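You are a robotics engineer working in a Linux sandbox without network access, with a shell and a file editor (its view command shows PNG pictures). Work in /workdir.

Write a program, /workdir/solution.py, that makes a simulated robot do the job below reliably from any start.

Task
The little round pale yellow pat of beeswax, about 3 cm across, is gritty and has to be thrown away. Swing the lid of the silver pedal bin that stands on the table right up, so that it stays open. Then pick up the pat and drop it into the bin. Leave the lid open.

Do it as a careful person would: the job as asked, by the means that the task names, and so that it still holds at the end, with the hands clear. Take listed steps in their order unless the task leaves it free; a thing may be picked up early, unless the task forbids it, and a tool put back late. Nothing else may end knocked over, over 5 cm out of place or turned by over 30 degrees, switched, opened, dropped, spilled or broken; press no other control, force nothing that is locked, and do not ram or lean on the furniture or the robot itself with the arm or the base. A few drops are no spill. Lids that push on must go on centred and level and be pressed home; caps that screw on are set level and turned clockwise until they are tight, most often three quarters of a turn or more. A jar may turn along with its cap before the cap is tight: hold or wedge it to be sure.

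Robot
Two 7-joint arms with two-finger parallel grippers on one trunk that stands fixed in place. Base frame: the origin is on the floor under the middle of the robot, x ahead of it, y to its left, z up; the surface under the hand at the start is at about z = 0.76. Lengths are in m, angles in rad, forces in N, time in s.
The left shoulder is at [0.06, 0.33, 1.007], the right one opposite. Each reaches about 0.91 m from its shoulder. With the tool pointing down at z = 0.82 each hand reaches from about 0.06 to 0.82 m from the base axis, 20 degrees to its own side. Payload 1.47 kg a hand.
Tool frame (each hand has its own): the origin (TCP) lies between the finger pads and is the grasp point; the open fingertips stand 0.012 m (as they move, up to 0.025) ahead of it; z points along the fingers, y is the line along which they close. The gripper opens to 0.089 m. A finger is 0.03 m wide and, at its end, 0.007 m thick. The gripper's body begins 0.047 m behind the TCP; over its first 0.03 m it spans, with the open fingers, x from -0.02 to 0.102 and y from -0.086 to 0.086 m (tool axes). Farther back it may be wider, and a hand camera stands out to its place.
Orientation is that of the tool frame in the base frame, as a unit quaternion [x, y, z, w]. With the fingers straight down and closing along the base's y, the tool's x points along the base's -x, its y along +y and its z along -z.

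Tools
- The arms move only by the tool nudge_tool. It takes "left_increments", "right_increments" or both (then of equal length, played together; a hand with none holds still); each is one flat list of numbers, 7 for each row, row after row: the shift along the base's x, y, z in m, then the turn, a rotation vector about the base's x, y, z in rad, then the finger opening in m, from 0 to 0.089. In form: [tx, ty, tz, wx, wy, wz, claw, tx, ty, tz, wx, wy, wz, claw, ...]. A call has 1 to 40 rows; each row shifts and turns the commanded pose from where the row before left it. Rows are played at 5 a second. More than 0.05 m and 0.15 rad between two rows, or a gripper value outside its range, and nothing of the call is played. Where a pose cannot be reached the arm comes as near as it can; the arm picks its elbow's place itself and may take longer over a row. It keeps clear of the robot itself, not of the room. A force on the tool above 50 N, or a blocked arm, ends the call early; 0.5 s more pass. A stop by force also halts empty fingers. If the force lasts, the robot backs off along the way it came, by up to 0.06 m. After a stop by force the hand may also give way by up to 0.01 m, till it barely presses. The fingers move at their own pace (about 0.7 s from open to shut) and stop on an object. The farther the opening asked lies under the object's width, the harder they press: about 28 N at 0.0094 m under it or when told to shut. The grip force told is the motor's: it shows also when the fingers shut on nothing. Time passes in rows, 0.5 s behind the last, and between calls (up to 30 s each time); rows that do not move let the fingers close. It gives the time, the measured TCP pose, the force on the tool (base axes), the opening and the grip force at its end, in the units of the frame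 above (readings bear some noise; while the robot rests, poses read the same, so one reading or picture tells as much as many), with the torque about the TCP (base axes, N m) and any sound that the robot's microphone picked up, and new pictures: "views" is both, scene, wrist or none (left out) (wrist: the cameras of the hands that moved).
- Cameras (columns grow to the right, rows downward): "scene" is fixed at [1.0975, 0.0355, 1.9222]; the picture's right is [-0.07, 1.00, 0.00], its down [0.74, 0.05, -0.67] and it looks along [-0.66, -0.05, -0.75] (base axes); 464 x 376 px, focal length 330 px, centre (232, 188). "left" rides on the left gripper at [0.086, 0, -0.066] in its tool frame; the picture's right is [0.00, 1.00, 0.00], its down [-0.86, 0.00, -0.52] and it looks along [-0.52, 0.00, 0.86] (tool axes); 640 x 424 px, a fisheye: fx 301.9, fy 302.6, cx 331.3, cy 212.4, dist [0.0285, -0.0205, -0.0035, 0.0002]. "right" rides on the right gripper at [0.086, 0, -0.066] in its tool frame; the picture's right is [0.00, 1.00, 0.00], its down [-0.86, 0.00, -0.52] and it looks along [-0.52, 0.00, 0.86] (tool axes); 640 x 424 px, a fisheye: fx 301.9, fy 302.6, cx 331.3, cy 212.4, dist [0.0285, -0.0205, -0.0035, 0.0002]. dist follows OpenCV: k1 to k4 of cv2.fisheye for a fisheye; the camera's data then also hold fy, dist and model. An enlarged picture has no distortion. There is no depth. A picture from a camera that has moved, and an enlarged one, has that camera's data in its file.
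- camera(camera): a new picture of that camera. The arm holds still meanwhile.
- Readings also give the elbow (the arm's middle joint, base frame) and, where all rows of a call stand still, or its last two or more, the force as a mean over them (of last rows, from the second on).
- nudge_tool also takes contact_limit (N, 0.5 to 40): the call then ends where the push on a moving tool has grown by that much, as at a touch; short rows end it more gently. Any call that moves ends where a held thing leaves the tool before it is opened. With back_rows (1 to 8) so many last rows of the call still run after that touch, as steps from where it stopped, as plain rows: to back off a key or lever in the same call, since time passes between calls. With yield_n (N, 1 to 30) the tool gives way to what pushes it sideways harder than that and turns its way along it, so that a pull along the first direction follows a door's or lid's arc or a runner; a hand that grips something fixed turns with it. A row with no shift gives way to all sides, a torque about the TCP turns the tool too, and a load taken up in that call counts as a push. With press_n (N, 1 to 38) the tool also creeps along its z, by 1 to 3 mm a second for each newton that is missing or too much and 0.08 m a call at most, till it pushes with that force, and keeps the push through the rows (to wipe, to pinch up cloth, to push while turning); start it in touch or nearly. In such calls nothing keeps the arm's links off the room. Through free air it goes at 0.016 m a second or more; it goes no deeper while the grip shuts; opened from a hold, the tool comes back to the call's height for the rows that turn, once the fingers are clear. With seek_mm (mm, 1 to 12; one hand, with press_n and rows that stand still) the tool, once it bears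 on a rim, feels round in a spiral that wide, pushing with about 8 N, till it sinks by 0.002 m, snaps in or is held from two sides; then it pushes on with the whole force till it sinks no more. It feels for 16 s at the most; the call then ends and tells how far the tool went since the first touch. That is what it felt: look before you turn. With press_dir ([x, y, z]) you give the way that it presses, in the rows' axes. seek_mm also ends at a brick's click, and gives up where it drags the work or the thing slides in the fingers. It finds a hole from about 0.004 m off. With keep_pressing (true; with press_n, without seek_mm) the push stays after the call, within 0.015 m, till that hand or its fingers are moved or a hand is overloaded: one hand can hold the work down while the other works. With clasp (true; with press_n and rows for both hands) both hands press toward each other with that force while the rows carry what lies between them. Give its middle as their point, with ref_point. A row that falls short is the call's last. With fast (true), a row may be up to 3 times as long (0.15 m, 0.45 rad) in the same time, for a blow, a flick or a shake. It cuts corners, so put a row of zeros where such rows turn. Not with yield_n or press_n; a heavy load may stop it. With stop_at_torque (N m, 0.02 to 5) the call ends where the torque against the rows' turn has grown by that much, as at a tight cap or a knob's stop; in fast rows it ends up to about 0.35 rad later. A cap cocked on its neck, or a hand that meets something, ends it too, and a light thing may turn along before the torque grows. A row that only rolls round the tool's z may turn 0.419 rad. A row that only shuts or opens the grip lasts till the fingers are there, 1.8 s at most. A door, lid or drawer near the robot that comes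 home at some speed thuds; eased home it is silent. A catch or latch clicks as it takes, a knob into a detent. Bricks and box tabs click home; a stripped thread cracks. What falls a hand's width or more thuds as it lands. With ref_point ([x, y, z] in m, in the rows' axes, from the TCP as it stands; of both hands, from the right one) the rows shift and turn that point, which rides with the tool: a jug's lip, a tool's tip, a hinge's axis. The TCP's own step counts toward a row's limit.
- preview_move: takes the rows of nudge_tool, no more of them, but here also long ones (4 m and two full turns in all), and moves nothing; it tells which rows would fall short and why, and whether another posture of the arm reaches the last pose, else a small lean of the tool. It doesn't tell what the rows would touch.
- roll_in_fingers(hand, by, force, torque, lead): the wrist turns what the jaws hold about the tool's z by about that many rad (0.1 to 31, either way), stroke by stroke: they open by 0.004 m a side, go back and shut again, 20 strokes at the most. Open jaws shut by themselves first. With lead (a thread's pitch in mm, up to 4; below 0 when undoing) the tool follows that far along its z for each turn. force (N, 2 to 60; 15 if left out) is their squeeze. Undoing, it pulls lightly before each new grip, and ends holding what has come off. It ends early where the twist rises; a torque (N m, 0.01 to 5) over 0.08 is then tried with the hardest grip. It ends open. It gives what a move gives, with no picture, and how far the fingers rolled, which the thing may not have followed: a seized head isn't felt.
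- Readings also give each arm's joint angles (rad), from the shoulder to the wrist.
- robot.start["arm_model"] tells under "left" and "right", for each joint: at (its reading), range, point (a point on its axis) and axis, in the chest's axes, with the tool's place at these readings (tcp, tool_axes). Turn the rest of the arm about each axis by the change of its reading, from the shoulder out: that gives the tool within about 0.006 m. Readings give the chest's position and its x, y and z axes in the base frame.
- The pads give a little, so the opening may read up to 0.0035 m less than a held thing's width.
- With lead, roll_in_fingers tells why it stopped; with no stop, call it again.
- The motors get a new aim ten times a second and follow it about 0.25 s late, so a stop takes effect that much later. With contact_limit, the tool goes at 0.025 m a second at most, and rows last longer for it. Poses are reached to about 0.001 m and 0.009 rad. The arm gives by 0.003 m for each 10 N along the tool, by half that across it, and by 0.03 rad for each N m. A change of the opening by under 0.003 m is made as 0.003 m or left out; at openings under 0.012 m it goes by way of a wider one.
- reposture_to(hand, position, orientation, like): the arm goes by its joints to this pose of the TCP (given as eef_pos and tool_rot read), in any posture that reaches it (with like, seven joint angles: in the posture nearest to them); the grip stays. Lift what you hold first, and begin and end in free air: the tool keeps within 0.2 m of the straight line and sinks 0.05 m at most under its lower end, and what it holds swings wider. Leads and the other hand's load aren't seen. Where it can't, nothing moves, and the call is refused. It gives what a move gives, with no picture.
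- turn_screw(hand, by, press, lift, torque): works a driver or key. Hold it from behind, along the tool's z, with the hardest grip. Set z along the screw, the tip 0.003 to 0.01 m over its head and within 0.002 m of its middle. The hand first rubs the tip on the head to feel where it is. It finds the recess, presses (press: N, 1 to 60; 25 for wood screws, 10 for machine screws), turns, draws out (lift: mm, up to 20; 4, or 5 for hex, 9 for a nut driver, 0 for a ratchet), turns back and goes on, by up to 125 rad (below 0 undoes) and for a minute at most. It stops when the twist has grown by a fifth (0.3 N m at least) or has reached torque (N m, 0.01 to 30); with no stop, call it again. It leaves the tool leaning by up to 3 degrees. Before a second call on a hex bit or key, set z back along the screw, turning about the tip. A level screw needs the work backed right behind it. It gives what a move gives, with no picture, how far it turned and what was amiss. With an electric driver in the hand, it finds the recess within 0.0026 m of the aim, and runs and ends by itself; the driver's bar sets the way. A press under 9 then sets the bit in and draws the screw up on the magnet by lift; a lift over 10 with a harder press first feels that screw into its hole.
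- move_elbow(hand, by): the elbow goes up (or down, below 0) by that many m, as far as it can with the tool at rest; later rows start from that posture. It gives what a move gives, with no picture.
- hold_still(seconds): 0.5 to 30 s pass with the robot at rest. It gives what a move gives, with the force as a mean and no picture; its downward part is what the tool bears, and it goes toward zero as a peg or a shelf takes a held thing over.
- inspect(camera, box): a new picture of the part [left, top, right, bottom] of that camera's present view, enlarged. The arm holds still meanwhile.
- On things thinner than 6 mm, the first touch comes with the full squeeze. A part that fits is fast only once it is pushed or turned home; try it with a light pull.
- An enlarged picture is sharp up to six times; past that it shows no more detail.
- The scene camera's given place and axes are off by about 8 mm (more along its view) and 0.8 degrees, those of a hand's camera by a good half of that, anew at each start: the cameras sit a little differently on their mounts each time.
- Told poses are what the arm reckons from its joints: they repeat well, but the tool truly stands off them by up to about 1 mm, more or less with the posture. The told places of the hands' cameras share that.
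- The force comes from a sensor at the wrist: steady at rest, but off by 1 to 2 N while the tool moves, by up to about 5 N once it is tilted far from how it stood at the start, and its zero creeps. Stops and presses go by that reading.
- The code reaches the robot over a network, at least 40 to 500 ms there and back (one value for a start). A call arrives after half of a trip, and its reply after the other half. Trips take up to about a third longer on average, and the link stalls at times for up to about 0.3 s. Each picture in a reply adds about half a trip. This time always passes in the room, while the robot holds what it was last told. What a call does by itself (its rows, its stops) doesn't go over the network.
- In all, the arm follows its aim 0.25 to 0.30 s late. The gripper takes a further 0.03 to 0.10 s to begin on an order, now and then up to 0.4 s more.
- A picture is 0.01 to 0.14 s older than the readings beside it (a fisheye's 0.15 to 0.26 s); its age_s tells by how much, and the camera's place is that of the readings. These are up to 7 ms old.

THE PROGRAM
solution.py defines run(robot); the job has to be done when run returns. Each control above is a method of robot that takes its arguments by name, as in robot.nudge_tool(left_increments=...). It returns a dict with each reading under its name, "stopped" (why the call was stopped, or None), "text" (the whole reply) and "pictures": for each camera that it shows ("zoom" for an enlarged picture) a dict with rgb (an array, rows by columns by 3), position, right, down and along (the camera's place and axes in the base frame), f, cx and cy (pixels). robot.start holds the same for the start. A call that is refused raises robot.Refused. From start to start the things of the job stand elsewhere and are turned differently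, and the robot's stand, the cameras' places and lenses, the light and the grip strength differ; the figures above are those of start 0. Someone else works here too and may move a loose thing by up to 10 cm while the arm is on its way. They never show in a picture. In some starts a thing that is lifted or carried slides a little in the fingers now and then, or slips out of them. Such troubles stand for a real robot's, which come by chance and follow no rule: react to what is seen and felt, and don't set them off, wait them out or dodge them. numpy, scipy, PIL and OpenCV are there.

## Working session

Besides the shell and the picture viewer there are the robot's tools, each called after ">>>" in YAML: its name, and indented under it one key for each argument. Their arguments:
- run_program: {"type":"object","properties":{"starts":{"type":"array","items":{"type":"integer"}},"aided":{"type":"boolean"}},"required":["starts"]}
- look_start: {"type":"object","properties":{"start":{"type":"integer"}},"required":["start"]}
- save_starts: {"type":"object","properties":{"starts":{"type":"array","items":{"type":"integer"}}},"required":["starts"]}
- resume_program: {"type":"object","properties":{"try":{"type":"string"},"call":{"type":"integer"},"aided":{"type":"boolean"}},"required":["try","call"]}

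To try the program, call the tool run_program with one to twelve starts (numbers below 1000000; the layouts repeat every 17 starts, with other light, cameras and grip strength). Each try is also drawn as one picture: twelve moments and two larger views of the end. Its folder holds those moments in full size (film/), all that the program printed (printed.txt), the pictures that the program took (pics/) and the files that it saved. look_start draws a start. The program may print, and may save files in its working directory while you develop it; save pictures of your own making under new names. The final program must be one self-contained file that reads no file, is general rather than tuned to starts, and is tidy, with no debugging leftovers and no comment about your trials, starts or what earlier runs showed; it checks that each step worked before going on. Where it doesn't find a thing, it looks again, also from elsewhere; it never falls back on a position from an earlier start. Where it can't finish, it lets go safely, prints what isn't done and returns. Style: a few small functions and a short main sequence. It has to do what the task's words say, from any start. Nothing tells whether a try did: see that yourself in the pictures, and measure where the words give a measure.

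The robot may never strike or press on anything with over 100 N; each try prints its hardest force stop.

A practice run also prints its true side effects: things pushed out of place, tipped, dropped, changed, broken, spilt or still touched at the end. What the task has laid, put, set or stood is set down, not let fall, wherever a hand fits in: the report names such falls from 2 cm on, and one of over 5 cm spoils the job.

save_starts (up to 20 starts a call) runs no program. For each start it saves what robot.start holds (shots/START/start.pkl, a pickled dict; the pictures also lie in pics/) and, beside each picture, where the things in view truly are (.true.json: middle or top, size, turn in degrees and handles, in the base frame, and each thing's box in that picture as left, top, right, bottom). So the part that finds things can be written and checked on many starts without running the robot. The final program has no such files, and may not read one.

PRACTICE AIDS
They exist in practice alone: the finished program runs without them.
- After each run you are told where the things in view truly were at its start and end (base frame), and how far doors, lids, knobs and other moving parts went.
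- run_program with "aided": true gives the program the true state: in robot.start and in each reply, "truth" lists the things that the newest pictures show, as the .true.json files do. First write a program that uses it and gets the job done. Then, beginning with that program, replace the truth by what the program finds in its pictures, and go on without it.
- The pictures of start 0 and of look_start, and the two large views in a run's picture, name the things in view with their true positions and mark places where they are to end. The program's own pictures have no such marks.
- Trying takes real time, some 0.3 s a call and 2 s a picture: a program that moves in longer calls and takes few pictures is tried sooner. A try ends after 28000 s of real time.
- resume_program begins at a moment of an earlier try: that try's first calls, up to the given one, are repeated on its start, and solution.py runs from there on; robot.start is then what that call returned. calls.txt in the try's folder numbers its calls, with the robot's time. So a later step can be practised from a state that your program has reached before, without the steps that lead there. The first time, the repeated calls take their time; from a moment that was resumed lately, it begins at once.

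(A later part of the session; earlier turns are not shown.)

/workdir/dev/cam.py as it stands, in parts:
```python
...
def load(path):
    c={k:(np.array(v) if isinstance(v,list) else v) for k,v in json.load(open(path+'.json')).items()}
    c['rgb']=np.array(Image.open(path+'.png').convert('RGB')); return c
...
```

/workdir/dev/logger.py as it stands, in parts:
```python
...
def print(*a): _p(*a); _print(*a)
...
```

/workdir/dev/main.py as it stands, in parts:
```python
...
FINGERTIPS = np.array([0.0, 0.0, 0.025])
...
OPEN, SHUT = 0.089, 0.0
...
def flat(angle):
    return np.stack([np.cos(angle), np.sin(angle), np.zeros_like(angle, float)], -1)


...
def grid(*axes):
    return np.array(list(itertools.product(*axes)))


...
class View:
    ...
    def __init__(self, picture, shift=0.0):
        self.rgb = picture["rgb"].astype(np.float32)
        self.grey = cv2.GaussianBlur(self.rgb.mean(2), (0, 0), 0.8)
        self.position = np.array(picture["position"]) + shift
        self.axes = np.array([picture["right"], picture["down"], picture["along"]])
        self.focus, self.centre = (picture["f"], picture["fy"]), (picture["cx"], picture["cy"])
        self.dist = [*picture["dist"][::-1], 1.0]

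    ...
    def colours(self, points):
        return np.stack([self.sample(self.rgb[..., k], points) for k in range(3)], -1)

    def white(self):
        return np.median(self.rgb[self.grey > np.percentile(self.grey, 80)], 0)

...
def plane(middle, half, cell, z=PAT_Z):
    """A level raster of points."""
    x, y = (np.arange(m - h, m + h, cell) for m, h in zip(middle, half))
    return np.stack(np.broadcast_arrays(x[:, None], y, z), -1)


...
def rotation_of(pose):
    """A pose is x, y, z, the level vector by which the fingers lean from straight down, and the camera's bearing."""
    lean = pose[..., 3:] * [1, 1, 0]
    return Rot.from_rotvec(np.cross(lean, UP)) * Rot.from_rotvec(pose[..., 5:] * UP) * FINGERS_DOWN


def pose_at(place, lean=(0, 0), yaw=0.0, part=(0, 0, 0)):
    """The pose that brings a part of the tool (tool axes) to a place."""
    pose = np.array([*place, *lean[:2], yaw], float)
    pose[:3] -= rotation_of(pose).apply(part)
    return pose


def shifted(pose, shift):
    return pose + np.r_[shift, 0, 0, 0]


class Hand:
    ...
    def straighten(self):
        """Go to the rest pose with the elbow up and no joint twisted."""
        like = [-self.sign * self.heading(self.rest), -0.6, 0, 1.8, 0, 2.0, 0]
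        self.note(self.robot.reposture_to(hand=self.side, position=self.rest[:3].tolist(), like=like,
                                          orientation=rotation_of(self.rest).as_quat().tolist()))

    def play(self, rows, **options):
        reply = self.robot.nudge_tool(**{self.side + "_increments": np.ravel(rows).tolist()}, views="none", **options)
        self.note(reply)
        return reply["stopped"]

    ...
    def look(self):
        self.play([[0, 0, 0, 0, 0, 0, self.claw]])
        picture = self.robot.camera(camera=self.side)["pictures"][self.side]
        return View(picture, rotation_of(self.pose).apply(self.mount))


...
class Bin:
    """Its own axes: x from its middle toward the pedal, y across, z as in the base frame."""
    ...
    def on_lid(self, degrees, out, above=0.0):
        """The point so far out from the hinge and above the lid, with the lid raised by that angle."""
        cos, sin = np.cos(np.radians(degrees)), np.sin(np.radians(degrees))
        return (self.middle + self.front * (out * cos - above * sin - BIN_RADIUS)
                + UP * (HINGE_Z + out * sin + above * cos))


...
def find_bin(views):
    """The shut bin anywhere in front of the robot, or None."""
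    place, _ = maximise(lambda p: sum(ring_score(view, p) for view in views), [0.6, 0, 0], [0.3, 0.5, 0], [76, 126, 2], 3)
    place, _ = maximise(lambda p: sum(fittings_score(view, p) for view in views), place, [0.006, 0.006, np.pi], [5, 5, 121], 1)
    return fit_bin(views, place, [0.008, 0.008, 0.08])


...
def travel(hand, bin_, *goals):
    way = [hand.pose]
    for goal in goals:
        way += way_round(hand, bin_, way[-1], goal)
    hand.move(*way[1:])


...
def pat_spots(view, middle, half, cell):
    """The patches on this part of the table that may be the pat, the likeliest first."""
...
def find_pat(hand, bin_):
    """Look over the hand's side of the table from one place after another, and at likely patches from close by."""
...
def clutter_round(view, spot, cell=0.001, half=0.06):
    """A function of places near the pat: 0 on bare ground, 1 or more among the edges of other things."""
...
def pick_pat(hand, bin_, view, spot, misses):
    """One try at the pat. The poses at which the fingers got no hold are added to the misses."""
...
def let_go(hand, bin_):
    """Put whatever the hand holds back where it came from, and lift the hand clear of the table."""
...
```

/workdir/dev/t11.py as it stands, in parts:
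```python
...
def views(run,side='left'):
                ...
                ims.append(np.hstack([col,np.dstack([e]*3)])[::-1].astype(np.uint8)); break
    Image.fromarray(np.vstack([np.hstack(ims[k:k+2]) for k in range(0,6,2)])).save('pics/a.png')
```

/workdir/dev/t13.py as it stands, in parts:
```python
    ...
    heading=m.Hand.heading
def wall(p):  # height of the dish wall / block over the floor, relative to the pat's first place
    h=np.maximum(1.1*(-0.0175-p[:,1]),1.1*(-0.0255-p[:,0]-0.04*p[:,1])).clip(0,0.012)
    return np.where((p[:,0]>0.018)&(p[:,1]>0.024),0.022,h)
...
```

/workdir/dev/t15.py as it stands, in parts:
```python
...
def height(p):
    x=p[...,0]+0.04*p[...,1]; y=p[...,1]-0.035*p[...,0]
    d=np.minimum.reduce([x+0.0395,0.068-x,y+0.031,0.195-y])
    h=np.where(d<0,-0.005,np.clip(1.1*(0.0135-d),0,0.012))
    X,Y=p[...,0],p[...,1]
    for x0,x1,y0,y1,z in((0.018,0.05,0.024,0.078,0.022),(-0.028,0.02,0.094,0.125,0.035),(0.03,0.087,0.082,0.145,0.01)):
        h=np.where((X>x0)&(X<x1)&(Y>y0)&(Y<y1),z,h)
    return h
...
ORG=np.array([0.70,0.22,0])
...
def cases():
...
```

View /workdir/runs/011_start6/film.png

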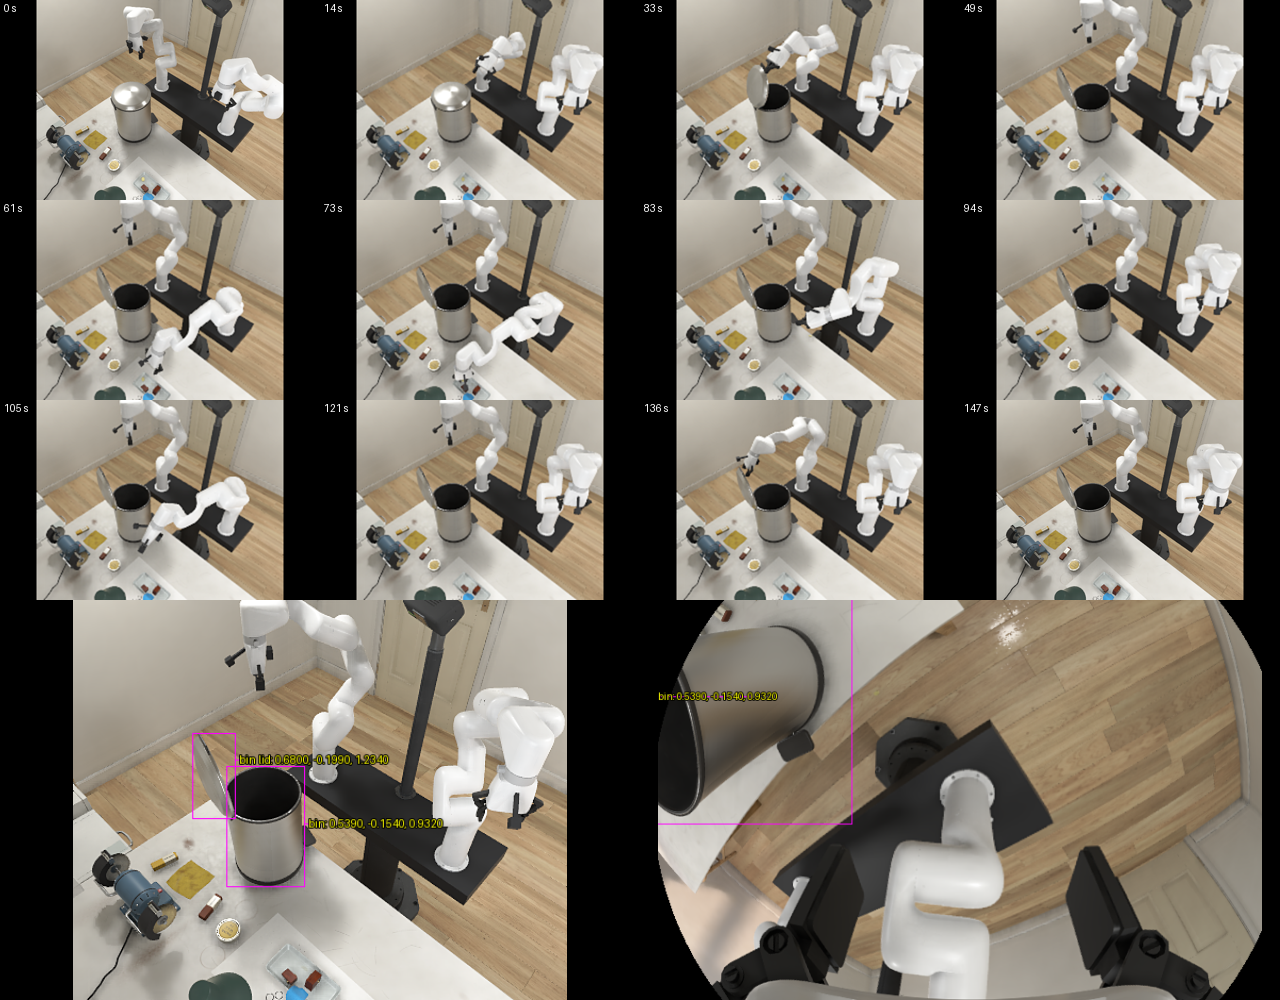

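```bash
cd /workdir && cat > dev/t24.py <<'EOF'
import sys,pickle,glob,numpy as np
from scipy.spatial.transform import Rotation as Rot
for f in sys.argv[1:]:
    start,LOG=pickle.load(open(f'/workdir/runs/{f}/log.pkl','rb')); out=[]; last=None
    for n,name,r,T in LOG:
        if name!='nudge_tool': continue
        R=Rot.from_quat(r['left_tool_rot']); d=R.inv().apply(np.array(T['pat of beeswax'][0])-r['left_eef_pos'])
        if r['left_grip_force']>5 and 0.004<r['left_width']<0.03:
            s=f"({d[0]*1e3:.0f},{d[2]*1e3:.0f} w{r['left_width']*1e3:.1f} L{np.arccos(-R.apply([0,0,1])[2]):.1f})"
            if s!=last: out.append(s)
            last=s; g=r['left_grip_force']
        if 'held thing' in (r['stopped'] or ''): out.append('OUT z%.2f'%r['left_eef_pos'][2])
    print(f,g,*out)
EOF
python dev/t24.py $(cd runs; ls -d 008* 009_start0 009_start3 009_start13 010* 011*)
```

```text
008_start2 28.2 (1,26 w22.4 L0.0) (2,27 w22.4 L0.0) (2,26 w22.4 L0.0) (1,26 w22.4 L0.0) OUT z1.01 (0,22 w20.0 L0.0) (-0,22 w20.0 L0.0) (1,22 w20.0 L0.0) OUT z1.18 (3,22 w20.4 L0.0) (3,23 w20.4 L0.0) (3,23 w20.4 L0.3) (2,22 w20.4 L0.6)
009_start0 28.2 (-0,27 w22.4 L0.0) (0,27 w22.4 L0.0) OUT z0.90 (1,22 w20.5 L0.0) (0,23 w20.5 L0.0) (0,22 w20.5 L0.3) (1,23 w20.5 L0.6) (1,22 w20.5 L0.6) (0,23 w20.5 L0.6) (0,22 w20.5 L0.6) (1,23 w20.5 L0.6)
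009_start13 27.6 (5,27 w20.5 L0.0) (4,27 w20.5 L0.0) (4,26 w20.5 L0.0) (5,26 w20.5 L0.0) (4,26 w20.5 L0.0) (3,26 w20.5 L0.3) (2,27 w20.5 L0.6) (2,26 w20.5 L0.6) (3,26 w20.5 L0.6)
009_start3 25.4 (0,25 w22.4 Lnan) (1,25 w22.4 Lnan) (-3,25 w20.4 L0.0) (-4,26 w20.4 L0.3) (-4,26 w20.0 L0.6) (-4,25 w20.0 L0.6)
010_start1 27.7 (-7,22 w20.8 L0.0) (-7,22 w20.8 L0.1) (-7,22 w20.8 L1.0) (-7,23 w20.8 L0.6)
010_start11 26.4 (-7,23 w20.7 L0.1) (-6,23 w20.7 L0.1) (-7,23 w20.7 L0.1) (-7,23 w20.7 L1.0) (-6,23 w20.7 L0.6)
010_start12 28.2 (7,21 w20.4 L0.0) (6,21 w20.4 L0.0) (7,21 w20.4 L1.0) (7,21 w20.4 L0.6)
010_start2 28.1 (-12,21 w20.4 L0.0) (-11,21 w20.4 L0.0) (-15,21 w20.0 L1.0) (-18,22 w19.6 L0.6)
011_start10 27.6 (-6,23 w20.4 L0.0) (-11,23 w20.4 L1.0) (-10,23 w20.4 L0.6) (-11,23 w20.4 L0.6) (-10,24 w20.4 L0.6)
011_start14 26.2 (-9,21 w20.5 L0.0) (-10,21 w20.5 L1.0) (-9,22 w20.5 L0.6) (-9,21 w20.5 L0.6)
011_start15 28.2 (-9,21 w20.5 L0.0) (-9,21 w20.5 L1.0) (-9,22 w20.5 L0.6) (-10,21 w20.5 L0.6)
011_start16 28.5 (-6,22 w20.4 L0.0) (-5,22 w20.4 L0.1) (-6,21 w20.4 L0.1) OUT z1.17 (-7,27 w20.0 L0.2) (-7,26 w20.0 L0.2) OUT z1.16 (-8,12 w8.1 L0.0) (-8,13 w8.1 L0.0) (-7,12 w8.1 L0.0) (-10,13 w8.1 L1.0) (-9,13 w8.1 L0.6) (-10,13 w8.1 L0.6) (-10,14 w8.1 L0.6)
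011_start4 23.5 (-7,22 w20.4 L0.0) (-8,22 w20.4 L0.0) (-8,22 w20.4 L1.1) (-7,22 w20.4 L0.6) (-8,21 w20.4 L0.6)
011_start5 24.6 (-8,22 w20.4 L0.0) (-8,23 w20.4 L0.0) (-7,21 w20.4 L1.1) (-7,21 w20.4 L0.6) (-6,21 w20.4 L0.6) (-7,21 w20.4 L0.6)
011_start6 26.2 (-6,21 w20.4 L0.0) (-5,21 w20.4 L0.1) (-6,21 w20.4 L0.1) OUT z1.15
011_start7 27.2 (-11,21 w20.7 L0.0) (-10,22 w20.7 L0.0) (-10,22 w20.7 L1.1) (-10,21 w20.7 L0.6) (-10,22 w20.7 L0.6)
011_start8 28.1 (-7,22 w20.5 L0.0) (-12,24 w20.5 L1.1) (-12,24 w20.5 L0.6) (-12,23 w20.5 L0.6)
011_start9 22.5 (-9,21 w20.5 L0.0) (-9,21 w20.5 L1.0) (-9,22 w20.5 L0.6)/workdir/dev/t24.py:9: RuntimeWarning: invalid value encountered in arccos
  s=f"({d[0]*1e3:.0f},{d[2]*1e3:.0f} w{r['left_width']*1e3:.1f} L{np.arccos(-R.apply([0,0,1])[2]):.1f})"
```

```bash
cd /workdir && cat > dev/exp_drop.py <<'EOF'


def run(robot):
    hands = [Hand(robot, side) for side in ("left", "right")]
    hand = hands[0]
    hand.straighten()
    bin_ = find_bin([h.first_view for h in hands])
    edge = robot.T["pat of beeswax"][0][0] - 0.38
    k, misses, rng = int(bin_.place[2] * 1000) % 4, [], np.random.default_rng(int(abs(bin_.place[2]) * 1e5))
    for _ in range(16):
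        try:
            sighting = find_pat(hand, bin_)
            if not sighting:
                print("not found", robot.T["pat of beeswax"]); return
            pick_pat(hand, bin_, *sighting, misses)
            lean = [0, 0.6, 1.15, 0.3][k % 4]
            moving = rng.random() < 0.5
            place = np.array([edge + 0.22, 0.36, 1.14])
            a = pose_at(place, flat(-0.5) * lean, -0.5, part=FINGERTIPS)
            travel(hand, bin_, shifted(a, [0, 0.11 * moving, 0]))
            hand.claw = OPEN
            hand.play([[0, -0.035 * moving, 0, 0, 0, 0, c] for c in (0, 0, 0, 0.05, 0.05, 0.05)] + [[0, 0, 0, 0, 0, 0, OPEN]] * 8)
            robot.T["pat of beeswax"] = ([9, 9, 9], 0, 0)
            robot.camera(camera="scene"); hand.look()
            p = robot.T["pat of beeswax"]
            print("DROP", lean, int(moving), ((np.array(p[0]) - place)[:2] * 100).round(0).tolist(), p[0][2], p[2])
            k += 1
        except Trouble as trouble:
            print("again", str(trouble)[-40:], robot.T["pat of beeswax"])
            let_go(hand, bin_)
EOF
cat dev/main.py dev/exp_drop.py dev/logger.py > solution.py
```

```text
(no output)
```

>>> run_program:
  starts: [5,7,4,13,14,9]
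  aided: true

```text
start 5: the program ran to its end; ended at 314 s after 171 calls; force stops 0; side effects: none; picture: runs/012_start5/film.png
truly, at the start (base frame, m): bin lid middle [0.496, -0.09, 1.123], turned to -0.0 degrees (shut 0.0, open 94.0); pat of beeswax middle [0.719, 0.323, 0.769], turned -125.0 degrees; bin middle [0.496, -0.091, 0.932], turned -167.0 degrees
truly, at the end (base frame, m): bin lid middle [0.496, -0.09, 1.123], turned to -0.0 degrees (shut 0.0, open 94.0); bin middle [0.496, -0.091, 0.932], turned -167.0 degrees; padauk pipe bowl middle [0.703, 0.424, 0.778], turned -179.0 degrees; oblong dish middle [0.69, 0.397, 0.774], turned -88.0 degrees; padauk pipe stem middle [0.718, 0.362, 0.777], turned 91.0 degrees; bloodwood pipe stem middle [0.729, 0.637, 0.794], turned -27.0 degrees; rubber ring middle [0.73, 0.62, 0.785]; blue polishing cloth middle [0.771, 0.434, 0.765], its own corners [[0.742, 0.451, 0.779], [0.752, 0.404, 0.768], [0.802, 0.419, 0.763], [0.791, 0.466, 0.763]], 99% lying open; paper towel middle [0.765, 0.435, 0.76], its own corners [[0.625, 0.685, 0.761], [0.625, 0.185, 0.762], [0.905, 0.185, 0.763], [0.905, 0.685, 0.76]], 100% lying open; bloodwood pipe bowl middle [0.729, 0.637, 0.778], turned -27.0 degrees; walnut pipe stem middle [0.791, 0.613, 0.795], turned -35.0 degrees; rubber ring middle [0.79, 0.597, 0.785]; rubber ring middle [0.809, 0.386, 0.762]; walnut pipe bowl middle [0.791, 0.613, 0.779], turned -35.0 degrees; maple pipe stem middle [0.836, 0.595, 0.794], turned -28.0 degrees; rubber ring middle [0.836, 0.577, 0.785]
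truly, parts that move: bin lid turns from 0 (shut) to 94 (open) degrees: -0 at the start, -0 to -0 on the way, -0 at the end; bin pedal turns from 0 (shut) to 6 (open) degrees: -0 at the start, -0 to -0 on the way, -0 at the end; left eye shield of the buffer turns from 0 (shut) to 95 (open) degrees: -0 at the start, -0 to -0 on the way, -0 at the end; head of the work lamp turns from -30 (shut) to 20 (open) degrees: 0 at the start, 0 to 0 on the way, 0 at the end
DROP 1.15 0 [6.0, -1.0] 0.77 86
DROP 0.3 0 [11.0, 4.0] 0.765 180
again er came down on something beside the pat ([0.666, 0.404, 0.765], 64.0, 180)
again er came down on something beside the pat ([0.666, 0.404, 0.765], 64.0, 180)
again er came down on something beside the pat ([0.666, 0.404, 0.765], 64.0, 180)
again er came down on something beside the pat ([0.666, 0.404, 0.765], 64.0, 180)
again er came down on something beside the pat ([0.666, 0.404, 0.765], 64.0, 180)
again er came down on something beside the pat ([0.666, 0.404, 0.765], 64.0, 180)
again the fingers did not get hold of the pat ([0.656, 0.401, 0.765], 75.0, 180)
again e commanded pose is now the measured one ([0.657, 0.401, 0.765], 75.0, 174)
again there is no free way past the bin ([0.657, 0.401, 0.765], 75.0, 174)
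not found ([0.657, 0.401, 0.765], 75.0, 174)

start 7: the program ran to its end; ended at 528 s after 339 calls; force stops 0; side effects: none; picture: runs/012_start7/film.png
truly, at the start (base frame, m): bin lid middle [0.474, -0.129, 1.123], turned to -0.0 degrees (shut 0.0, open 94.0); pat of beeswax middle [0.719, 0.323, 0.769], turned -125.0 degrees; bin middle [0.474, -0.13, 0.932], turned -155.0 degrees
truly, at the end (base frame, m): bin lid middle [0.474, -0.129, 1.123], turned to -0.0 degrees (shut 0.0, open 94.0); pat of beeswax middle [0.667, 0.357, 0.765], turned -143.0 degrees; bin middle [0.474, -0.13, 0.932], turned -155.0 degrees; padauk pipe bowl middle [0.713, 0.433, 0.776], turned -175.0 degrees; padauk pipe stem middle [0.752, 0.371, 0.776], turned 86.0 degrees; oblong dish middle [0.729, 0.405, 0.769], turned -88.0 degrees; blue polishing cloth middle [0.78, 0.43, 0.773], its own corners [[0.75, 0.449, 0.767], [0.761, 0.402, 0.77], [0.806, 0.411, 0.765], [0.799, 0.459, 0.768]], 94% lying open; paper towel middle [0.765, 0.435, 0.761], its own corners [[0.625, 0.685, 0.761], [0.624, 0.188, 0.763], [0.904, 0.185, 0.763], [0.905, 0.685, 0.76]], 100% lying open; rubber ring middle [0.809, 0.386, 0.762]; rubber ring middle [0.832, 0.371, 0.762]; lid middle [0.785, 0.125, 0.78], turned -78.0 degrees; tin of paste wax middle [0.785, 0.125, 0.77], turned -78.0 degrees; walnut pipe stem middle [0.791, 0.613, 0.795], turned -35.0 degrees; bloodwood pipe stem middle [0.729, 0.637, 0.794], turned -27.0 degrees; walnut pipe bowl middle [0.791, 0.613, 0.779], turned -35.0 degrees; maple pipe stem middle [0.836, 0.594, 0.794], turned -28.0 degrees
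truly, parts that move: bin lid turns from 0 (shut) to 94 (open) degrees: -0 at the start, -0 to -0 on the way, -0 at the end; bin pedal turns from 0 (shut) to 6 (open) degrees: -0 at the start, -0 to -0 on the way, -0 at the end; left eye shield of the buffer turns from 0 (shut) to 95 (open) degrees: -0 at the start, -0 to -0 on the way, -0 at the end; head of the work lamp turns from -30 (shut) to 20 (open) degrees: 0 at the start, 0 to 0 on the way, 0 at the end
DROP 0.6 1 [1.0, -9.0] 0.764 0
DROP 1.15 1 [-1.0, -3.0] 0.773 91
DROP 0.3 1 [2.0, -1.0] 0.764 180
DROP 0 0 [1.0, -2.0] 0.764 0
DROP 0.6 0 [6.0, -3.0] 0.764 179
DROP 1.15 0 [8.0, -10.0] 0.765 0
DROP 0.3 0 [3.0, 1.0] 0.764 180
DROP 0 1 [-6.0, -14.0] 0.77 90
DROP 0.6 1 [5.0, -13.0] 0.764 0
DROP 1.15 1 [-10.0, -1.0] 0.764 180
DROP 0.3 0 [-1.0, 14.0] 0.764 180
DROP 0 1 [1.0, -4.0] 0.764 180
DROP 0.6 0 [11.0, -0.0] 0.765 180
again er came down on something beside the pat ([0.668, 0.357, 0.765], -144.0, 180)
again er came down on something beside the pat ([0.667, 0.357, 0.765], -143.0, 180)
again er came down on something beside the pat ([0.667, 0.357, 0.765], -143.0, 180)

start 4: the program ran to its end; ended at 645 s after 383 calls; force stops 0; side effects: none; picture: runs/012_start4/film.png
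truly, at the start (base frame, m): bin lid middle [0.535, -0.164, 1.123], turned to -0.0 degrees (shut 0.0, open 94.0); pat of beeswax middle [0.719, 0.123, 0.769], turned -125.0 degrees; bin middle [0.536, -0.164, 0.932], turned -82.0 degrees
truly, at the end (base frame, m): bin lid middle [0.535, -0.164, 1.123], turned to -0.0 degrees (shut 0.0, open 94.0); pat of beeswax middle [0.554, 0.325, 0.764], turned 161.0 degrees; bin middle [0.536, -0.164, 0.932], turned -82.0 degrees; padauk pipe bowl middle [0.712, 0.233, 0.776], turned -175.0 degrees; oblong dish middle [0.728, 0.205, 0.769], turned -88.0 degrees; bloodwood pipe stem middle [0.729, 0.437, 0.794], turned -27.0 degrees; padauk pipe stem middle [0.751, 0.171, 0.776], turned 86.0 degrees
truly, parts that move: bin lid turns from 0 (shut) to 94 (open) degrees: -0 at the start, -0 to -0 on the way, -0 at the end; head of the work lamp turns from -30 (shut) to 20 (open) degrees: 0 at the start, 0 to 0 on the way, 0 at the end; bin pedal turns from 0 (shut) to 6 (open) degrees: -0 at the start, -0 to -0 on the way, -0 at the end
DROP 0 1 [-7.0, -2.0] 0.764 0
DROP 0.6 1 [2.0, 3.0] 0.77 90
DROP 1.15 1 [-2.0, -2.0] 0.77 90
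DROP 0.3 0 [-4.0, -5.0] 0.764 0
DROP 0 1 [1.0, -19.0] 0.77 90
DROP 0.6 1 [5.0, -9.0] 0.77 90
DROP 1.15 1 [1.0, -4.0] 0.77 90
DROP 0.3 0 [-5.0, -6.0] 0.764 180
DROP 0 1 [-3.0, -24.0] 0.77 90
DROP 0.6 0 [11.0, -4.0] 0.771 90
DROP 1.15 1 [-4.0, 1.0] 0.773 90
DROP 0.3 1 [-2.0, -0.0] 0.764 180
DROP 0 0 [-2.0, 2.0] 0.764 0
DROP 0.6 0 [-0.0, 1.0] 0.764 0
DROP 1.15 0 [2.0, -6.0] 0.764 0
DROP 0.3 1 [-0.0, -3.0] 0.764 0

start 13: the program ran to its end; ended at 546 s after 300 calls; force stops 0; side effects: none; picture: runs/012_start13/film.png
truly, at the start (base frame, m): bin lid middle [0.503, -0.124, 1.123], turned to -0.0 degrees (shut 0.0, open 94.0); pat of beeswax middle [0.719, 0.223, 0.769], turned -125.0 degrees; bin middle [0.504, -0.125, 0.932], turned -121.0 degrees
truly, at the end (base frame, m): bin lid middle [0.503, -0.124, 1.123], turned to -0.0 degrees (shut 0.0, open 94.0); pat of beeswax middle [0.653, 0.28, 0.765], turned 66.0 degrees; bin middle [0.504, -0.125, 0.932], turned -121.0 degrees; padauk pipe bowl middle [0.684, 0.34, 0.776], turned -160.0 degrees; oblong dish middle [0.706, 0.317, 0.769], turned -73.0 degrees; padauk pipe stem middle [0.735, 0.289, 0.776], turned 101.0 degrees; blue polishing cloth middle [0.75, 0.353, 0.773], its own corners [[0.717, 0.368, 0.768], [0.736, 0.323, 0.77], [0.779, 0.339, 0.765], [0.765, 0.385, 0.767]], 93% lying open; paper towel middle [0.764, 0.336, 0.76], its own corners [[0.625, 0.586, 0.761], [0.624, 0.086, 0.762], [0.904, 0.086, 0.763], [0.905, 0.585, 0.76]], 100% lying open; rubber ring middle [0.808, 0.286, 0.762]; rubber ring middle [0.831, 0.271, 0.762]; rubber ring middle [0.73, 0.52, 0.785]; rubber ring middle [0.79, 0.497, 0.785]; bloodwood pipe stem middle [0.729, 0.537, 0.794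], turned -27.0 degrees; walnut pipe stem middle [0.791, 0.513, 0.795], turned -35.0 degrees; rubber ring middle [0.836, 0.477, 0.785]; bloodwood pipe bowl middle [0.729, 0.537, 0.778], turned -27.0 degrees
truly, parts that move: bin lid turns from 0 (shut) to 94 (open) degrees: -0 at the start, -0 to -0 on the way, -0 at the end; bin pedal turns from 0 (shut) to 6 (open) degrees: -0 at the start, -0 to -0 on the way, -0 at the end; head of the work lamp turns from -30 (shut) to 20 (open) degrees: 0 at the start, 0 to 0 on the way, 0 at the end; left eye shield of the buffer turns from 0 (shut) to 95 (open) degrees: -0 at the start, -0 to -0 on the way, -0 at the end
DROP 1.15 0 [2.0, 1.0] 0.77 90
DROP 0.3 1 [11.0, -13.0] 0.773 90
again er came down on something beside the pat ([0.67, 0.232, 0.773], -8.0, 86)
again er came down on something beside the pat ([0.67, 0.232, 0.773], -20.0, 85)
again er came down on something beside the pat ([0.669, 0.231, 0.774], -24.0, 83)
DROP 0 1 [8.0, -9.0] 0.77 90
DROP 0.6 1 [3.0, -5.0] 0.77 90
DROP 1.15 0 [-8.0, 8.0] 0.77 90
again e commanded pose is now the measured one ([0.505, 0.389, 0.77], -70.0, 90)
DROP 0.3 0 [10.0, -8.0] 0.765 180
again er came down on something beside the pat ([0.654, 0.28, 0.765], 65.0, 180)
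again er came down on something beside the pat ([0.654, 0.28, 0.765], 65.0, 180)
again er came down on something beside the pat ([0.654, 0.28, 0.765], 65.0, 180)
again er came down on something beside the pat ([0.654, 0.28, 0.765], 65.0, 180)
again er came down on something beside the pat ([0.653, 0.28, 0.765], 66.0, 180)
again er came down on something beside the pat ([0.653, 0.28, 0.765], 66.0, 180)

start 14: the program ran to its end; ended at 448 s after 295 calls; force stops 0; side effects: none; picture: runs/012_start14/film.png
truly, at the start (base frame, m): bin lid middle [0.491, -0.065, 1.123], turned to -0.0 degrees (shut 0.0, open 94.0); pat of beeswax middle [0.719, 0.223, 0.769], turned -125.0 degrees; bin middle [0.491, -0.064, 0.932], turned -16.0 degrees
truly, at the end (base frame, m): bin lid middle [0.491, -0.065, 1.123], turned to -0.0 degrees (shut 0.0, open 94.0); pat of beeswax middle [0.664, 0.327, 0.765], turned -174.0 degrees; bin middle [0.491, -0.064, 0.932], turned -16.0 degrees; padauk pipe bowl middle [0.72, 0.335, 0.776], turned -179.0 degrees; oblong dish middle [0.733, 0.306, 0.769], turned -91.0 degrees; bloodwood pipe stem middle [0.729, 0.537, 0.794], turned -27.0 degrees; padauk pipe stem middle [0.754, 0.271, 0.776], turned 83.0 degrees
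truly, parts that move: bin lid turns from 0 (shut) to 94 (open) degrees: -0 at the start, -0 to -0 on the way, -0 at the end; head of the work lamp turns from -30 (shut) to 20 (open) degrees: 0 at the start, 0 to 0 on the way, 0 at the end
DROP 1.15 1 [10.0, 3.0] 0.765 0
again er came down on something beside the pat ([0.662, 0.386, 0.765], -145.0, 0)
again er came down on something beside the pat ([0.662, 0.386, 0.765], -145.0, 0)
again er came down on something beside the pat ([0.662, 0.386, 0.765], -145.0, 0)
again er came down on something beside the pat ([0.662, 0.386, 0.765], -145.0, 0)
DROP 0.3 0 [6.0, 5.0] 0.77 90
DROP 0 0 [-1.0, -5.0] 0.764 180
DROP 0.6 0 [11.0, 2.0] 0.765 180
again er came down on something beside the pat ([0.668, 0.374, 0.765], 175.0, 180)
again er came down on something beside the pat ([0.668, 0.374, 0.765], 175.0, 180)
again er came down on something beside the pat ([0.668, 0.374, 0.765], 175.0, 180)
again er came down on something beside the pat ([0.668, 0.374, 0.765], 175.0, 180)
DROP 1.15 0 [-7.0, -3.0] 0.764 180
DROP 0.3 1 [1.0, 4.0] 0.764 0
DROP 0 1 [7.0, -1.0] 0.765 180
DROP 0.6 0 [11.0, -3.0] 0.765 180

start 9: the program ran to its end; ended at 513 s after 343 calls; force stops 0; side effects: none; picture: runs/012_start9/film.png
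truly, at the start (base frame, m): bin lid middle [0.517, -0.055, 1.123], turned to -0.0 degrees (shut 0.0, open 94.0); pat of beeswax middle [0.719, 0.223, 0.769], turned -125.0 degrees; bin middle [0.517, -0.054, 0.932], turned -12.0 degrees
truly, at the end (base frame, m): bin lid middle [0.517, -0.055, 1.123], turned to -0.0 degrees (shut 0.0, open 94.0); pat of beeswax middle [0.672, 0.453, 0.77], turned 25.0 degrees; bin middle [0.517, -0.054, 0.932], turned -12.0 degrees; padauk pipe bowl middle [0.713, 0.333, 0.776], turned -175.0 degrees; oblong dish middle [0.729, 0.305, 0.769], turned -87.0 degrees; bloodwood pipe stem middle [0.729, 0.537, 0.794], turned -27.0 degrees; padauk pipe stem middle [0.752, 0.271, 0.776], turned 86.0 degrees
truly, parts that move: bin lid turns from 0 (shut) to 94 (open) degrees: -0 at the start, -0 to -0 on the way, -0 at the end; head of the work lamp turns from -30 (shut) to 20 (open) degrees: 0 at the start, 0 to 0 on the way, 0 at the end
DROP 0 0 [-15.0, -5.0] 0.764 0
DROP 0.6 1 [11.0, -9.0] 0.771 90
again er came down on something beside the pat ([0.665, 0.271, 0.771], 85.0, 90)
again er came down on something beside the pat ([0.665, 0.271, 0.771], 85.0, 90)
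DROP 1.15 0 [-11.0, -4.0] 0.77 90
DROP 0.3 1 [10.0, -17.0] 0.765 180
DROP 0 1 [12.0, 6.0] 0.77 90
DROP 0.6 0 [-0.0, -0.0] 0.764 0
DROP 1.15 1 [-2.0, -2.0] 0.764 180
DROP 0.3 1 [-0.0, -6.0] 0.764 180
DROP 0 0 [-0.0, -11.0] 0.764 0
DROP 0.6 0 [2.0, -9.0] 0.77 90
DROP 1.15 1 [6.0, -6.0] 0.77 90
DROP 0.3 1 [5.0, -6.0] 0.77 90
DROP 0 0 [9.0, -5.0] 0.765 180
DROP 0.6 0 [11.0, 9.0] 0.77 91
```

```bash
cd /workdir && export MALLOC_MMAP_THRESHOLD_=1000000000 MALLOC_TRIM_THRESHOLD_=1000000000 OMP_NUM_THREADS=1 && cat > dev/t25.py <<'EOF'
# draw the grasps tried at each resting place of the pat
from t11 import *
import re
ims=[]
for run in sys.argv[1:]:
    V={n:(v,T) for n,v,r,T in views(run)}; n=0; tries=[]
    for l in open(f'runs/{run}/log.txt'):
        if l[0].isdigit(): n=int(l.split()[0])
        if '# grasp' in l:
            x=eval(l[l.index('['):].replace('] ','],')); tries.append([n+2,np.array(x[0]),x[1],None,None])
        if '# height' in l: tries[-1][3]=float(l.split()[-1])
        if l.startswith(('again','Trying')) and tries: tries[-1][4]=l
    groups=[]
    for t in tries:
        p=np.array(V[t[0]][1]['pat of beeswax'][0])
        if groups and np.linalg.norm(groups[-1][0]-p)<0.006: groups[-1][1].append(t)
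        else: groups.append((p,[t]))
    for p,ts in groups:
        if not any(t[4] for t in ts): continue
        v=V[ts[0][0]][0]; P=m.plane(p,(0.05,0.05),0.0003); col=np.clip(np.nan_to_num(v.colours(P))*170/v.white().mean(),0,255).astype(np.uint8).copy()
        print(run,p,V[ts[0][0]][1]['pat of beeswax'][1:],[(int(np.degrees(t[1][5])%180),round(t[3]*1000,1) if t[3] else None,'x' if t[4] else 'ok') for t in ts])
        for k,t in enumerate(ts):
            pose,claw=t[1],t[2]; tips=pose[:3]+m.rotation_of(pose).apply(m.FINGERTIPS); al,cl=m.flat(pose[5]),m.flat(pose[5]+np.pi/2)
            for s in(-1,1):
                q=tips+np.array([[-.015,claw/2],[.015,claw/2],[.015,claw/2+.007],[-.015,claw/2+.007]])*[1,s]@[al,cl]
                cv2.polylines(col,[((q-P[0,0])[:,[1,0]]/0.0003).astype(np.int32)],True,(0,160,0) if not t[4] else (255,0,0) if k==0 else (0,0,255),1)
        ims.append(col[::-1][:332,:332])
cols=4; ims+=[ims[0]*0]*(-len(ims)%cols)
Image.fromarray(np.vstack([np.hstack(ims[k:k+cols]) for k in range(0,len(ims),cols)])).save('pics/a.png')
EOF
python dev/t25.py $(cd runs; ls -d 012*)
```

```text
012_start13 [0.67  0.232 0.773] (101.0, 90) [(79, 3.1, 'x'), (102, 4.9, 'x'), (84, 3.5, 'x'), (107, 2.6, 'ok')]
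012_start13 [0.479 0.436 0.77 ] (124.0, 90) [(122, -7.9, 'x')]
012_start13 [0.654 0.28  0.765] (65.0, 180) [(123, 4.5, 'x'), (89, 8.5, 'x'), (117, 5.0, 'x'), (112, 5.2, 'x'), (83, 6.4, 'x'), (129, 9.0, 'x')]
012_start14 [0.662 0.386 0.765] (-145.0, 0) [(68, 9.0, 'x'), (110, 4.5, 'x'), (145, 8.4, 'x'), (102, 8.7, 'x'), (179, -7.1, 'ok')]
012_start14 [0.669 0.375 0.765] (174.0, 180) [(78, 5.0, 'x'), (144, 9.1, 'x'), (109, 9.1, 'x'), (67, 9.9, 'x'), (178, -7.1, 'ok')]
012_start5 [0.666 0.404 0.765] (64.0, 180) [(24, 10.0, 'x'), (81, 10.5, 'x'), (49, 10.2, 'x'), (6, 8.6, 'x'), (46, 8.0, 'x'), (46, 10.3, 'x'), (98, 4.4, 'x')]
012_start7 [0.668 0.357 0.765] (-144.0, 180) [(71, 9.7, 'x'), (100, 4.5, 'x'), (82, 9.3, 'x')]
012_start9 [0.665 0.271 0.771] (85.0, 90) [(109, 9.6, 'x'), (157, 9.1, 'x'), (0, -7.2, 'ok')]
```

View /workdir/pics/a.png

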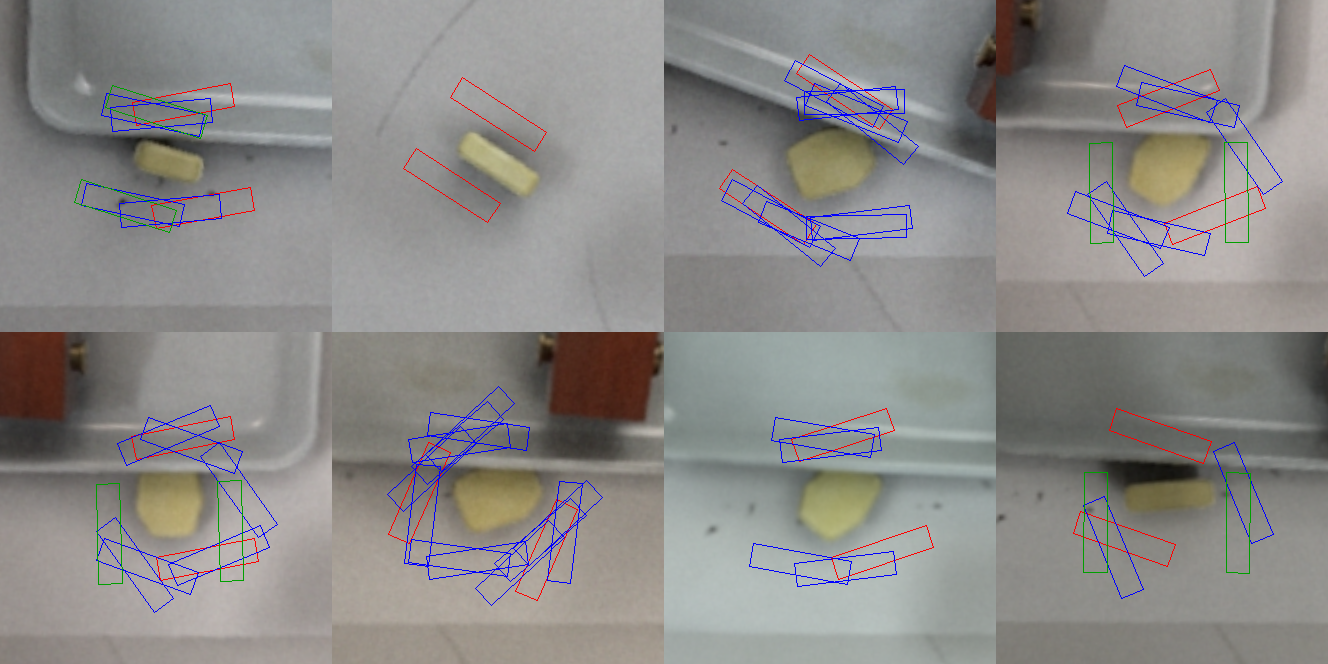

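```bash
cd /workdir && export MALLOC_MMAP_THRESHOLD_=1000000000 MALLOC_TRIM_THRESHOLD_=1000000000 OMP_NUM_THREADS=1 && cat > dev/t26.py <<'EOF'
from t11 import *
ims=[]
for run,side in(('011_start15','right'),('011_start5','left')):
    for n,v,r,T in views(run,side):
        if v.position[2]>1.36:
            b=m.Bin(*T['bin'][0][:2],np.radians(T['bin'][1]-90)); ac=np.cross(m.UP,b.front)
            o=np.arange(0.29,0.15,-0.0004)[:,None,None]; a=np.arange(-0.1,0.1,0.0004)[None,:,None]
            col=np.clip(np.nan_to_num(v.colours(b.on_lid(94,o)+ac*a))*1.6,0,255).astype(np.uint8).copy()
            for t in(0.27,0.25,0.235,0.22): y=int((0.29-t)/0.0004); cv2.line(col,(0,y),(60,y),(255,0,0),1); cv2.putText(col,str(t),(0,y-2),0,0.4,(255,0,0),1)
            ims.append(col); print(v.position, b.on_lid(94,0.25))
Image.fromarray(np.hstack(ims)).save('pics/a.png')
EOF
python dev/t26.py; for r in runs/010* runs/011*; do f=$r/log.txt; [ -f $f ] || f=$r/printed.txt; echo $r $(grep "TRUE bin (" $f | sed 's/.*(\[//; s/, 0.932.*//' | tr '\n' '>') $(grep "# bin" $f | head -2 | cut -c9-140 | sed 's/np.float32//g'); done
```

```text
[ 0.50045317 -0.08033297  1.44236147] [ 0.70241742 -0.06348591  1.35839101]
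[ 0.46842106 -0.04364502  1.43212776] [ 0.52804183 -0.22978841  1.35839101]
runs/010_start1 0.502, -0.1>0.502, -0.101> [0.5044, -0.0967, -2.8741] 2.0999038 [((0.68), (0.31)), ((0.38), (0.74))] [0.5051, -0.1009, -2.8719] 1.1947632 [((0.23), (0.73))]
runs/010_start11 0.526, -0.095> [0.5251, -0.0944, -1.8873] 1.6456254 [((0.64), (0.0)), ((0.37), (0.64))] [0.5255, -0.0919, -1.883] 1.1841079 [((0.22), (0.75))]
runs/010_start12 0.472, -0.132> [0.4743, -0.1306, -2.4357] 1.6607329 [((0.56), (0.0)), ((0.38), (0.71))] [0.4727, -0.1331, -2.4357] 1.0094793 [((0.16), (0.68))]
runs/010_start2 0.469, 0.003> [0.4719, 0.0021, -1.7902] 1.4324391 [((0.52), (0.0)), ((0.45), (0.46))] [0.4725, 0.005, -1.7602] 1.3428836 [((0.27), (0.81))]
runs/011_start10 0.496, -0.117>0.496, -0.116> [0.4963, -0.1156, -2.1796] 1.6424203 [((0.58), (0.0)), ((0.39), (0.67))] [0.4969, -0.113, -2.1668] 1.137881 [((0.21), (0.73))]
runs/011_start14 0.491, -0.064> [0.4914, -0.0651, -1.915] 1.5348006 [((0.62), (0.0)), ((0.41), (0.5))] [0.4962, -0.061, -1.855] 1.0034084 [((0.14), (0.72))]
runs/011_start15 0.551, -0.062>0.555, -0.062>0.556, -0.061>0.56, -0.061> [0.551, -0.0616, -3.1687] 1.9838811 [((0.51), (0.45)), ((0.43), (0.6))] [0.5568, -0.0596, -3.158] 1.3607326 [((0.3), (0.76))]
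runs/011_start16 0.522, -0.075>0.522, -0.075>0.522, -0.075> [0.5224, -0.0756, 2.8031] 2.1255584 [((0.52), (0.43)), ((0.5), (0.67))] [0.5285, -0.073, 2.7817] 0.9093276 [((0.12), (0.66))]
runs/011_start4 0.536, -0.164> [0.54, -0.1637, -3.0202] 1.848269 [((0.56), (0.32)), ((0.34), (0.62))] [0.5378, -0.1621, -3.0052] 1.3241124 [((0.26), (0.8))]
runs/011_start5 0.496, -0.091> [0.4931, -0.0876, 1.8269] 1.4784255 [((0.5), (0.52)), ((0.46), (0.0))] [0.4954, -0.0969, 1.784] 0.84916747 [((0.09), (0.66))]
runs/011_start6 0.539, -0.154> [0.5403, -0.1576, 2.8317] 1.8998923 [((0.52), (0.25)), ((0.45), (0.67))] [0.5419, -0.1531, 2.8317] 1.232337 [((0.26), (0.71))]
runs/011_start7 0.474, -0.13> [0.4774, -0.132, 2.0492] 1.4304526 [((0.4), (0.51)), ((0.53), (0.0))] [0.4787, -0.1298, 2.0063] 0.98757625 [((0.15), (0.68))]
runs/011_start8 0.493, -0.109> [0.4961, -0.1099, 2.4281] 1.6373594 [((0.26), (0.1)), ((0.54), (0.73))] [0.4965, -0.1124, 2.4045] 0.854783 [((0.1), (0.65))]
runs/011_start9 0.517, -0.054> [0.5196, -0.0571, -1.8088] 1.566944 [((0.64), (0.0)), ((0.49), (0.44))] [0.5199, -0.0533, -1.7745] 1.3428845 [((0.27), (0.8))]
```

View /workdir/pics/a.png

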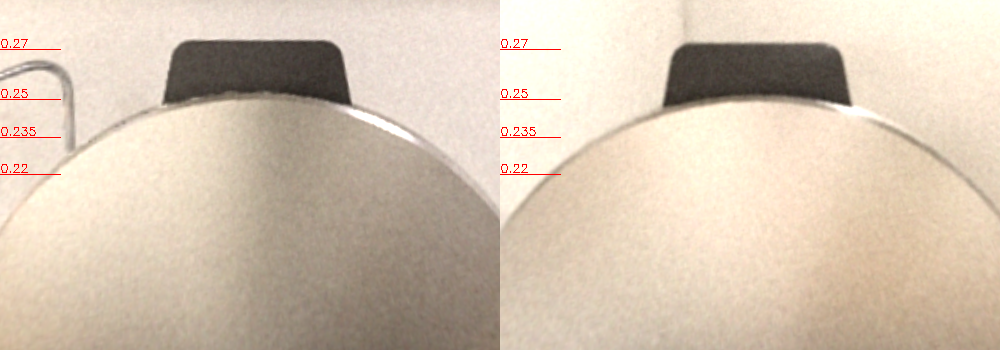

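```bash
cd /workdir && export MALLOC_MMAP_THRESHOLD_=1000000000 MALLOC_TRIM_THRESHOLD_=1000000000 OMP_NUM_THREADS=1 && cat > dev/t27.py <<'EOF'
# dataset for grasp planning: real and synthetic views
from t15 import *
import glob,itertools
OPT=m.grid(np.radians(np.arange(0,180,6)),np.linspace(-0.014,0.014,15))
BE=np.linspace(0,2*np.pi,72,endpoint=False); DI=np.arange(0.004,0.04,0.001)
def item(name,v,f,org,ground):
    al,cl=m.flat(OPT[:,0]),m.flat(OPT[:,0]+np.pi/2); span=cl@(f.points-f.middle).T; w=np.ptp(span,1)
    mid=f.middle+al*OPT[:,1:]+cl*((span.max(1)+span.min(1))/2)[:,None]
    pts=np.stack([mid+al*u+cl*(sg*(w/2+o))[:,None] for u in np.linspace(-.015,.015,7) for sg in(-1,1) for o in(0.005,0.012)],1)
    r=(height(pts-org).max(1)-ground)*1000
    L=f.middle+m.flat(BE)[:,None,None]*DI[:,None,None]+m.flat(BE+np.pi/2)[:,None,None]*np.linspace(-0.036,0.036,37)[:,None]
    return dict(name=name,w=w,r=r,mid=mid,clut=m.clutter_round(v,f)(pts),reach=((pts-f.middle)@m.flat(BE).T).max(1),lines=np.log(np.nan_to_num(v.colours(L),nan=128)+20).astype(np.float32))
if __name__=='__main__':
    D=[]
    for name,fs in cases().items():
        D+=[item(name,f,f,ORG,height(f.pos)) for f in fs if name!='corner']
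    for run in sorted(glob.glob('runs/*/log.pkl')):
        run=run.split('/')[1]; V=views(run); p0=np.array(V[0][3]['pat of beeswax'][0]); seen=[]
        if run<'008': continue
        for n,v,r,T in V:
            p=np.array(T['pat of beeswax'][0])
            if 0.93<v.position[2]<0.98 and p[2]<0.78 and np.linalg.norm((v.position-p)[:2])<0.03 and all(np.linalg.norm(p-q)>0.006 for q in seen):
                if run=='012_start13' and len(seen)>2 or run=='012_start5' and len(seen)>2: break
                seen.append(p); sp=m.pat_spots(v,p,(0.16,0.16),0.0006)
                if not sp: print('not seen',run,n,T['pat of beeswax']); continue
                first=np.linalg.norm(p-p0)<0.006; g=0 if first else -0.005
                if not first and height((p-p0)*[1,1,0])>-0.004: print('in dish',run,p-p0); continue
                d=item('corner' if first else 'open',v,sp[0],p0*[1,1,0],g)
                if not first and (d['r']>3).mean()>0.2: d['name']='wall'
                d['id']=(run,n); D.append(d)
    pickle.dump(D,open('dev/grasps.pkl','wb'))
    for n in set(d['name'] for d in D): print(n,sum(d['name']==n for d in D),np.mean([d['r'].min()<=3 for d in D if d['name']==n]))
EOF
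time python dev/t27.py
```

```text
Traceback (most recent call last):
  File "/workdir/dev/t27.py", line 18, in <module>
    run=run.split('/')[1]; V=views(run); p0=np.array(V[0][3]['pat of beeswax'][0]); seen=[]
                             ~~~~~^^^^^
  File "/workdir/dev/t11.py", line 9, in views
    start,LOG=pickle.load(open(f'/workdir/runs/{run}/log.pkl','rb'))
    ^^^^^^^^^
ValueError: too many values to unpack (expected 2)

real	0m13.483s
user	0m8.919s
sys	0m4.549s
```

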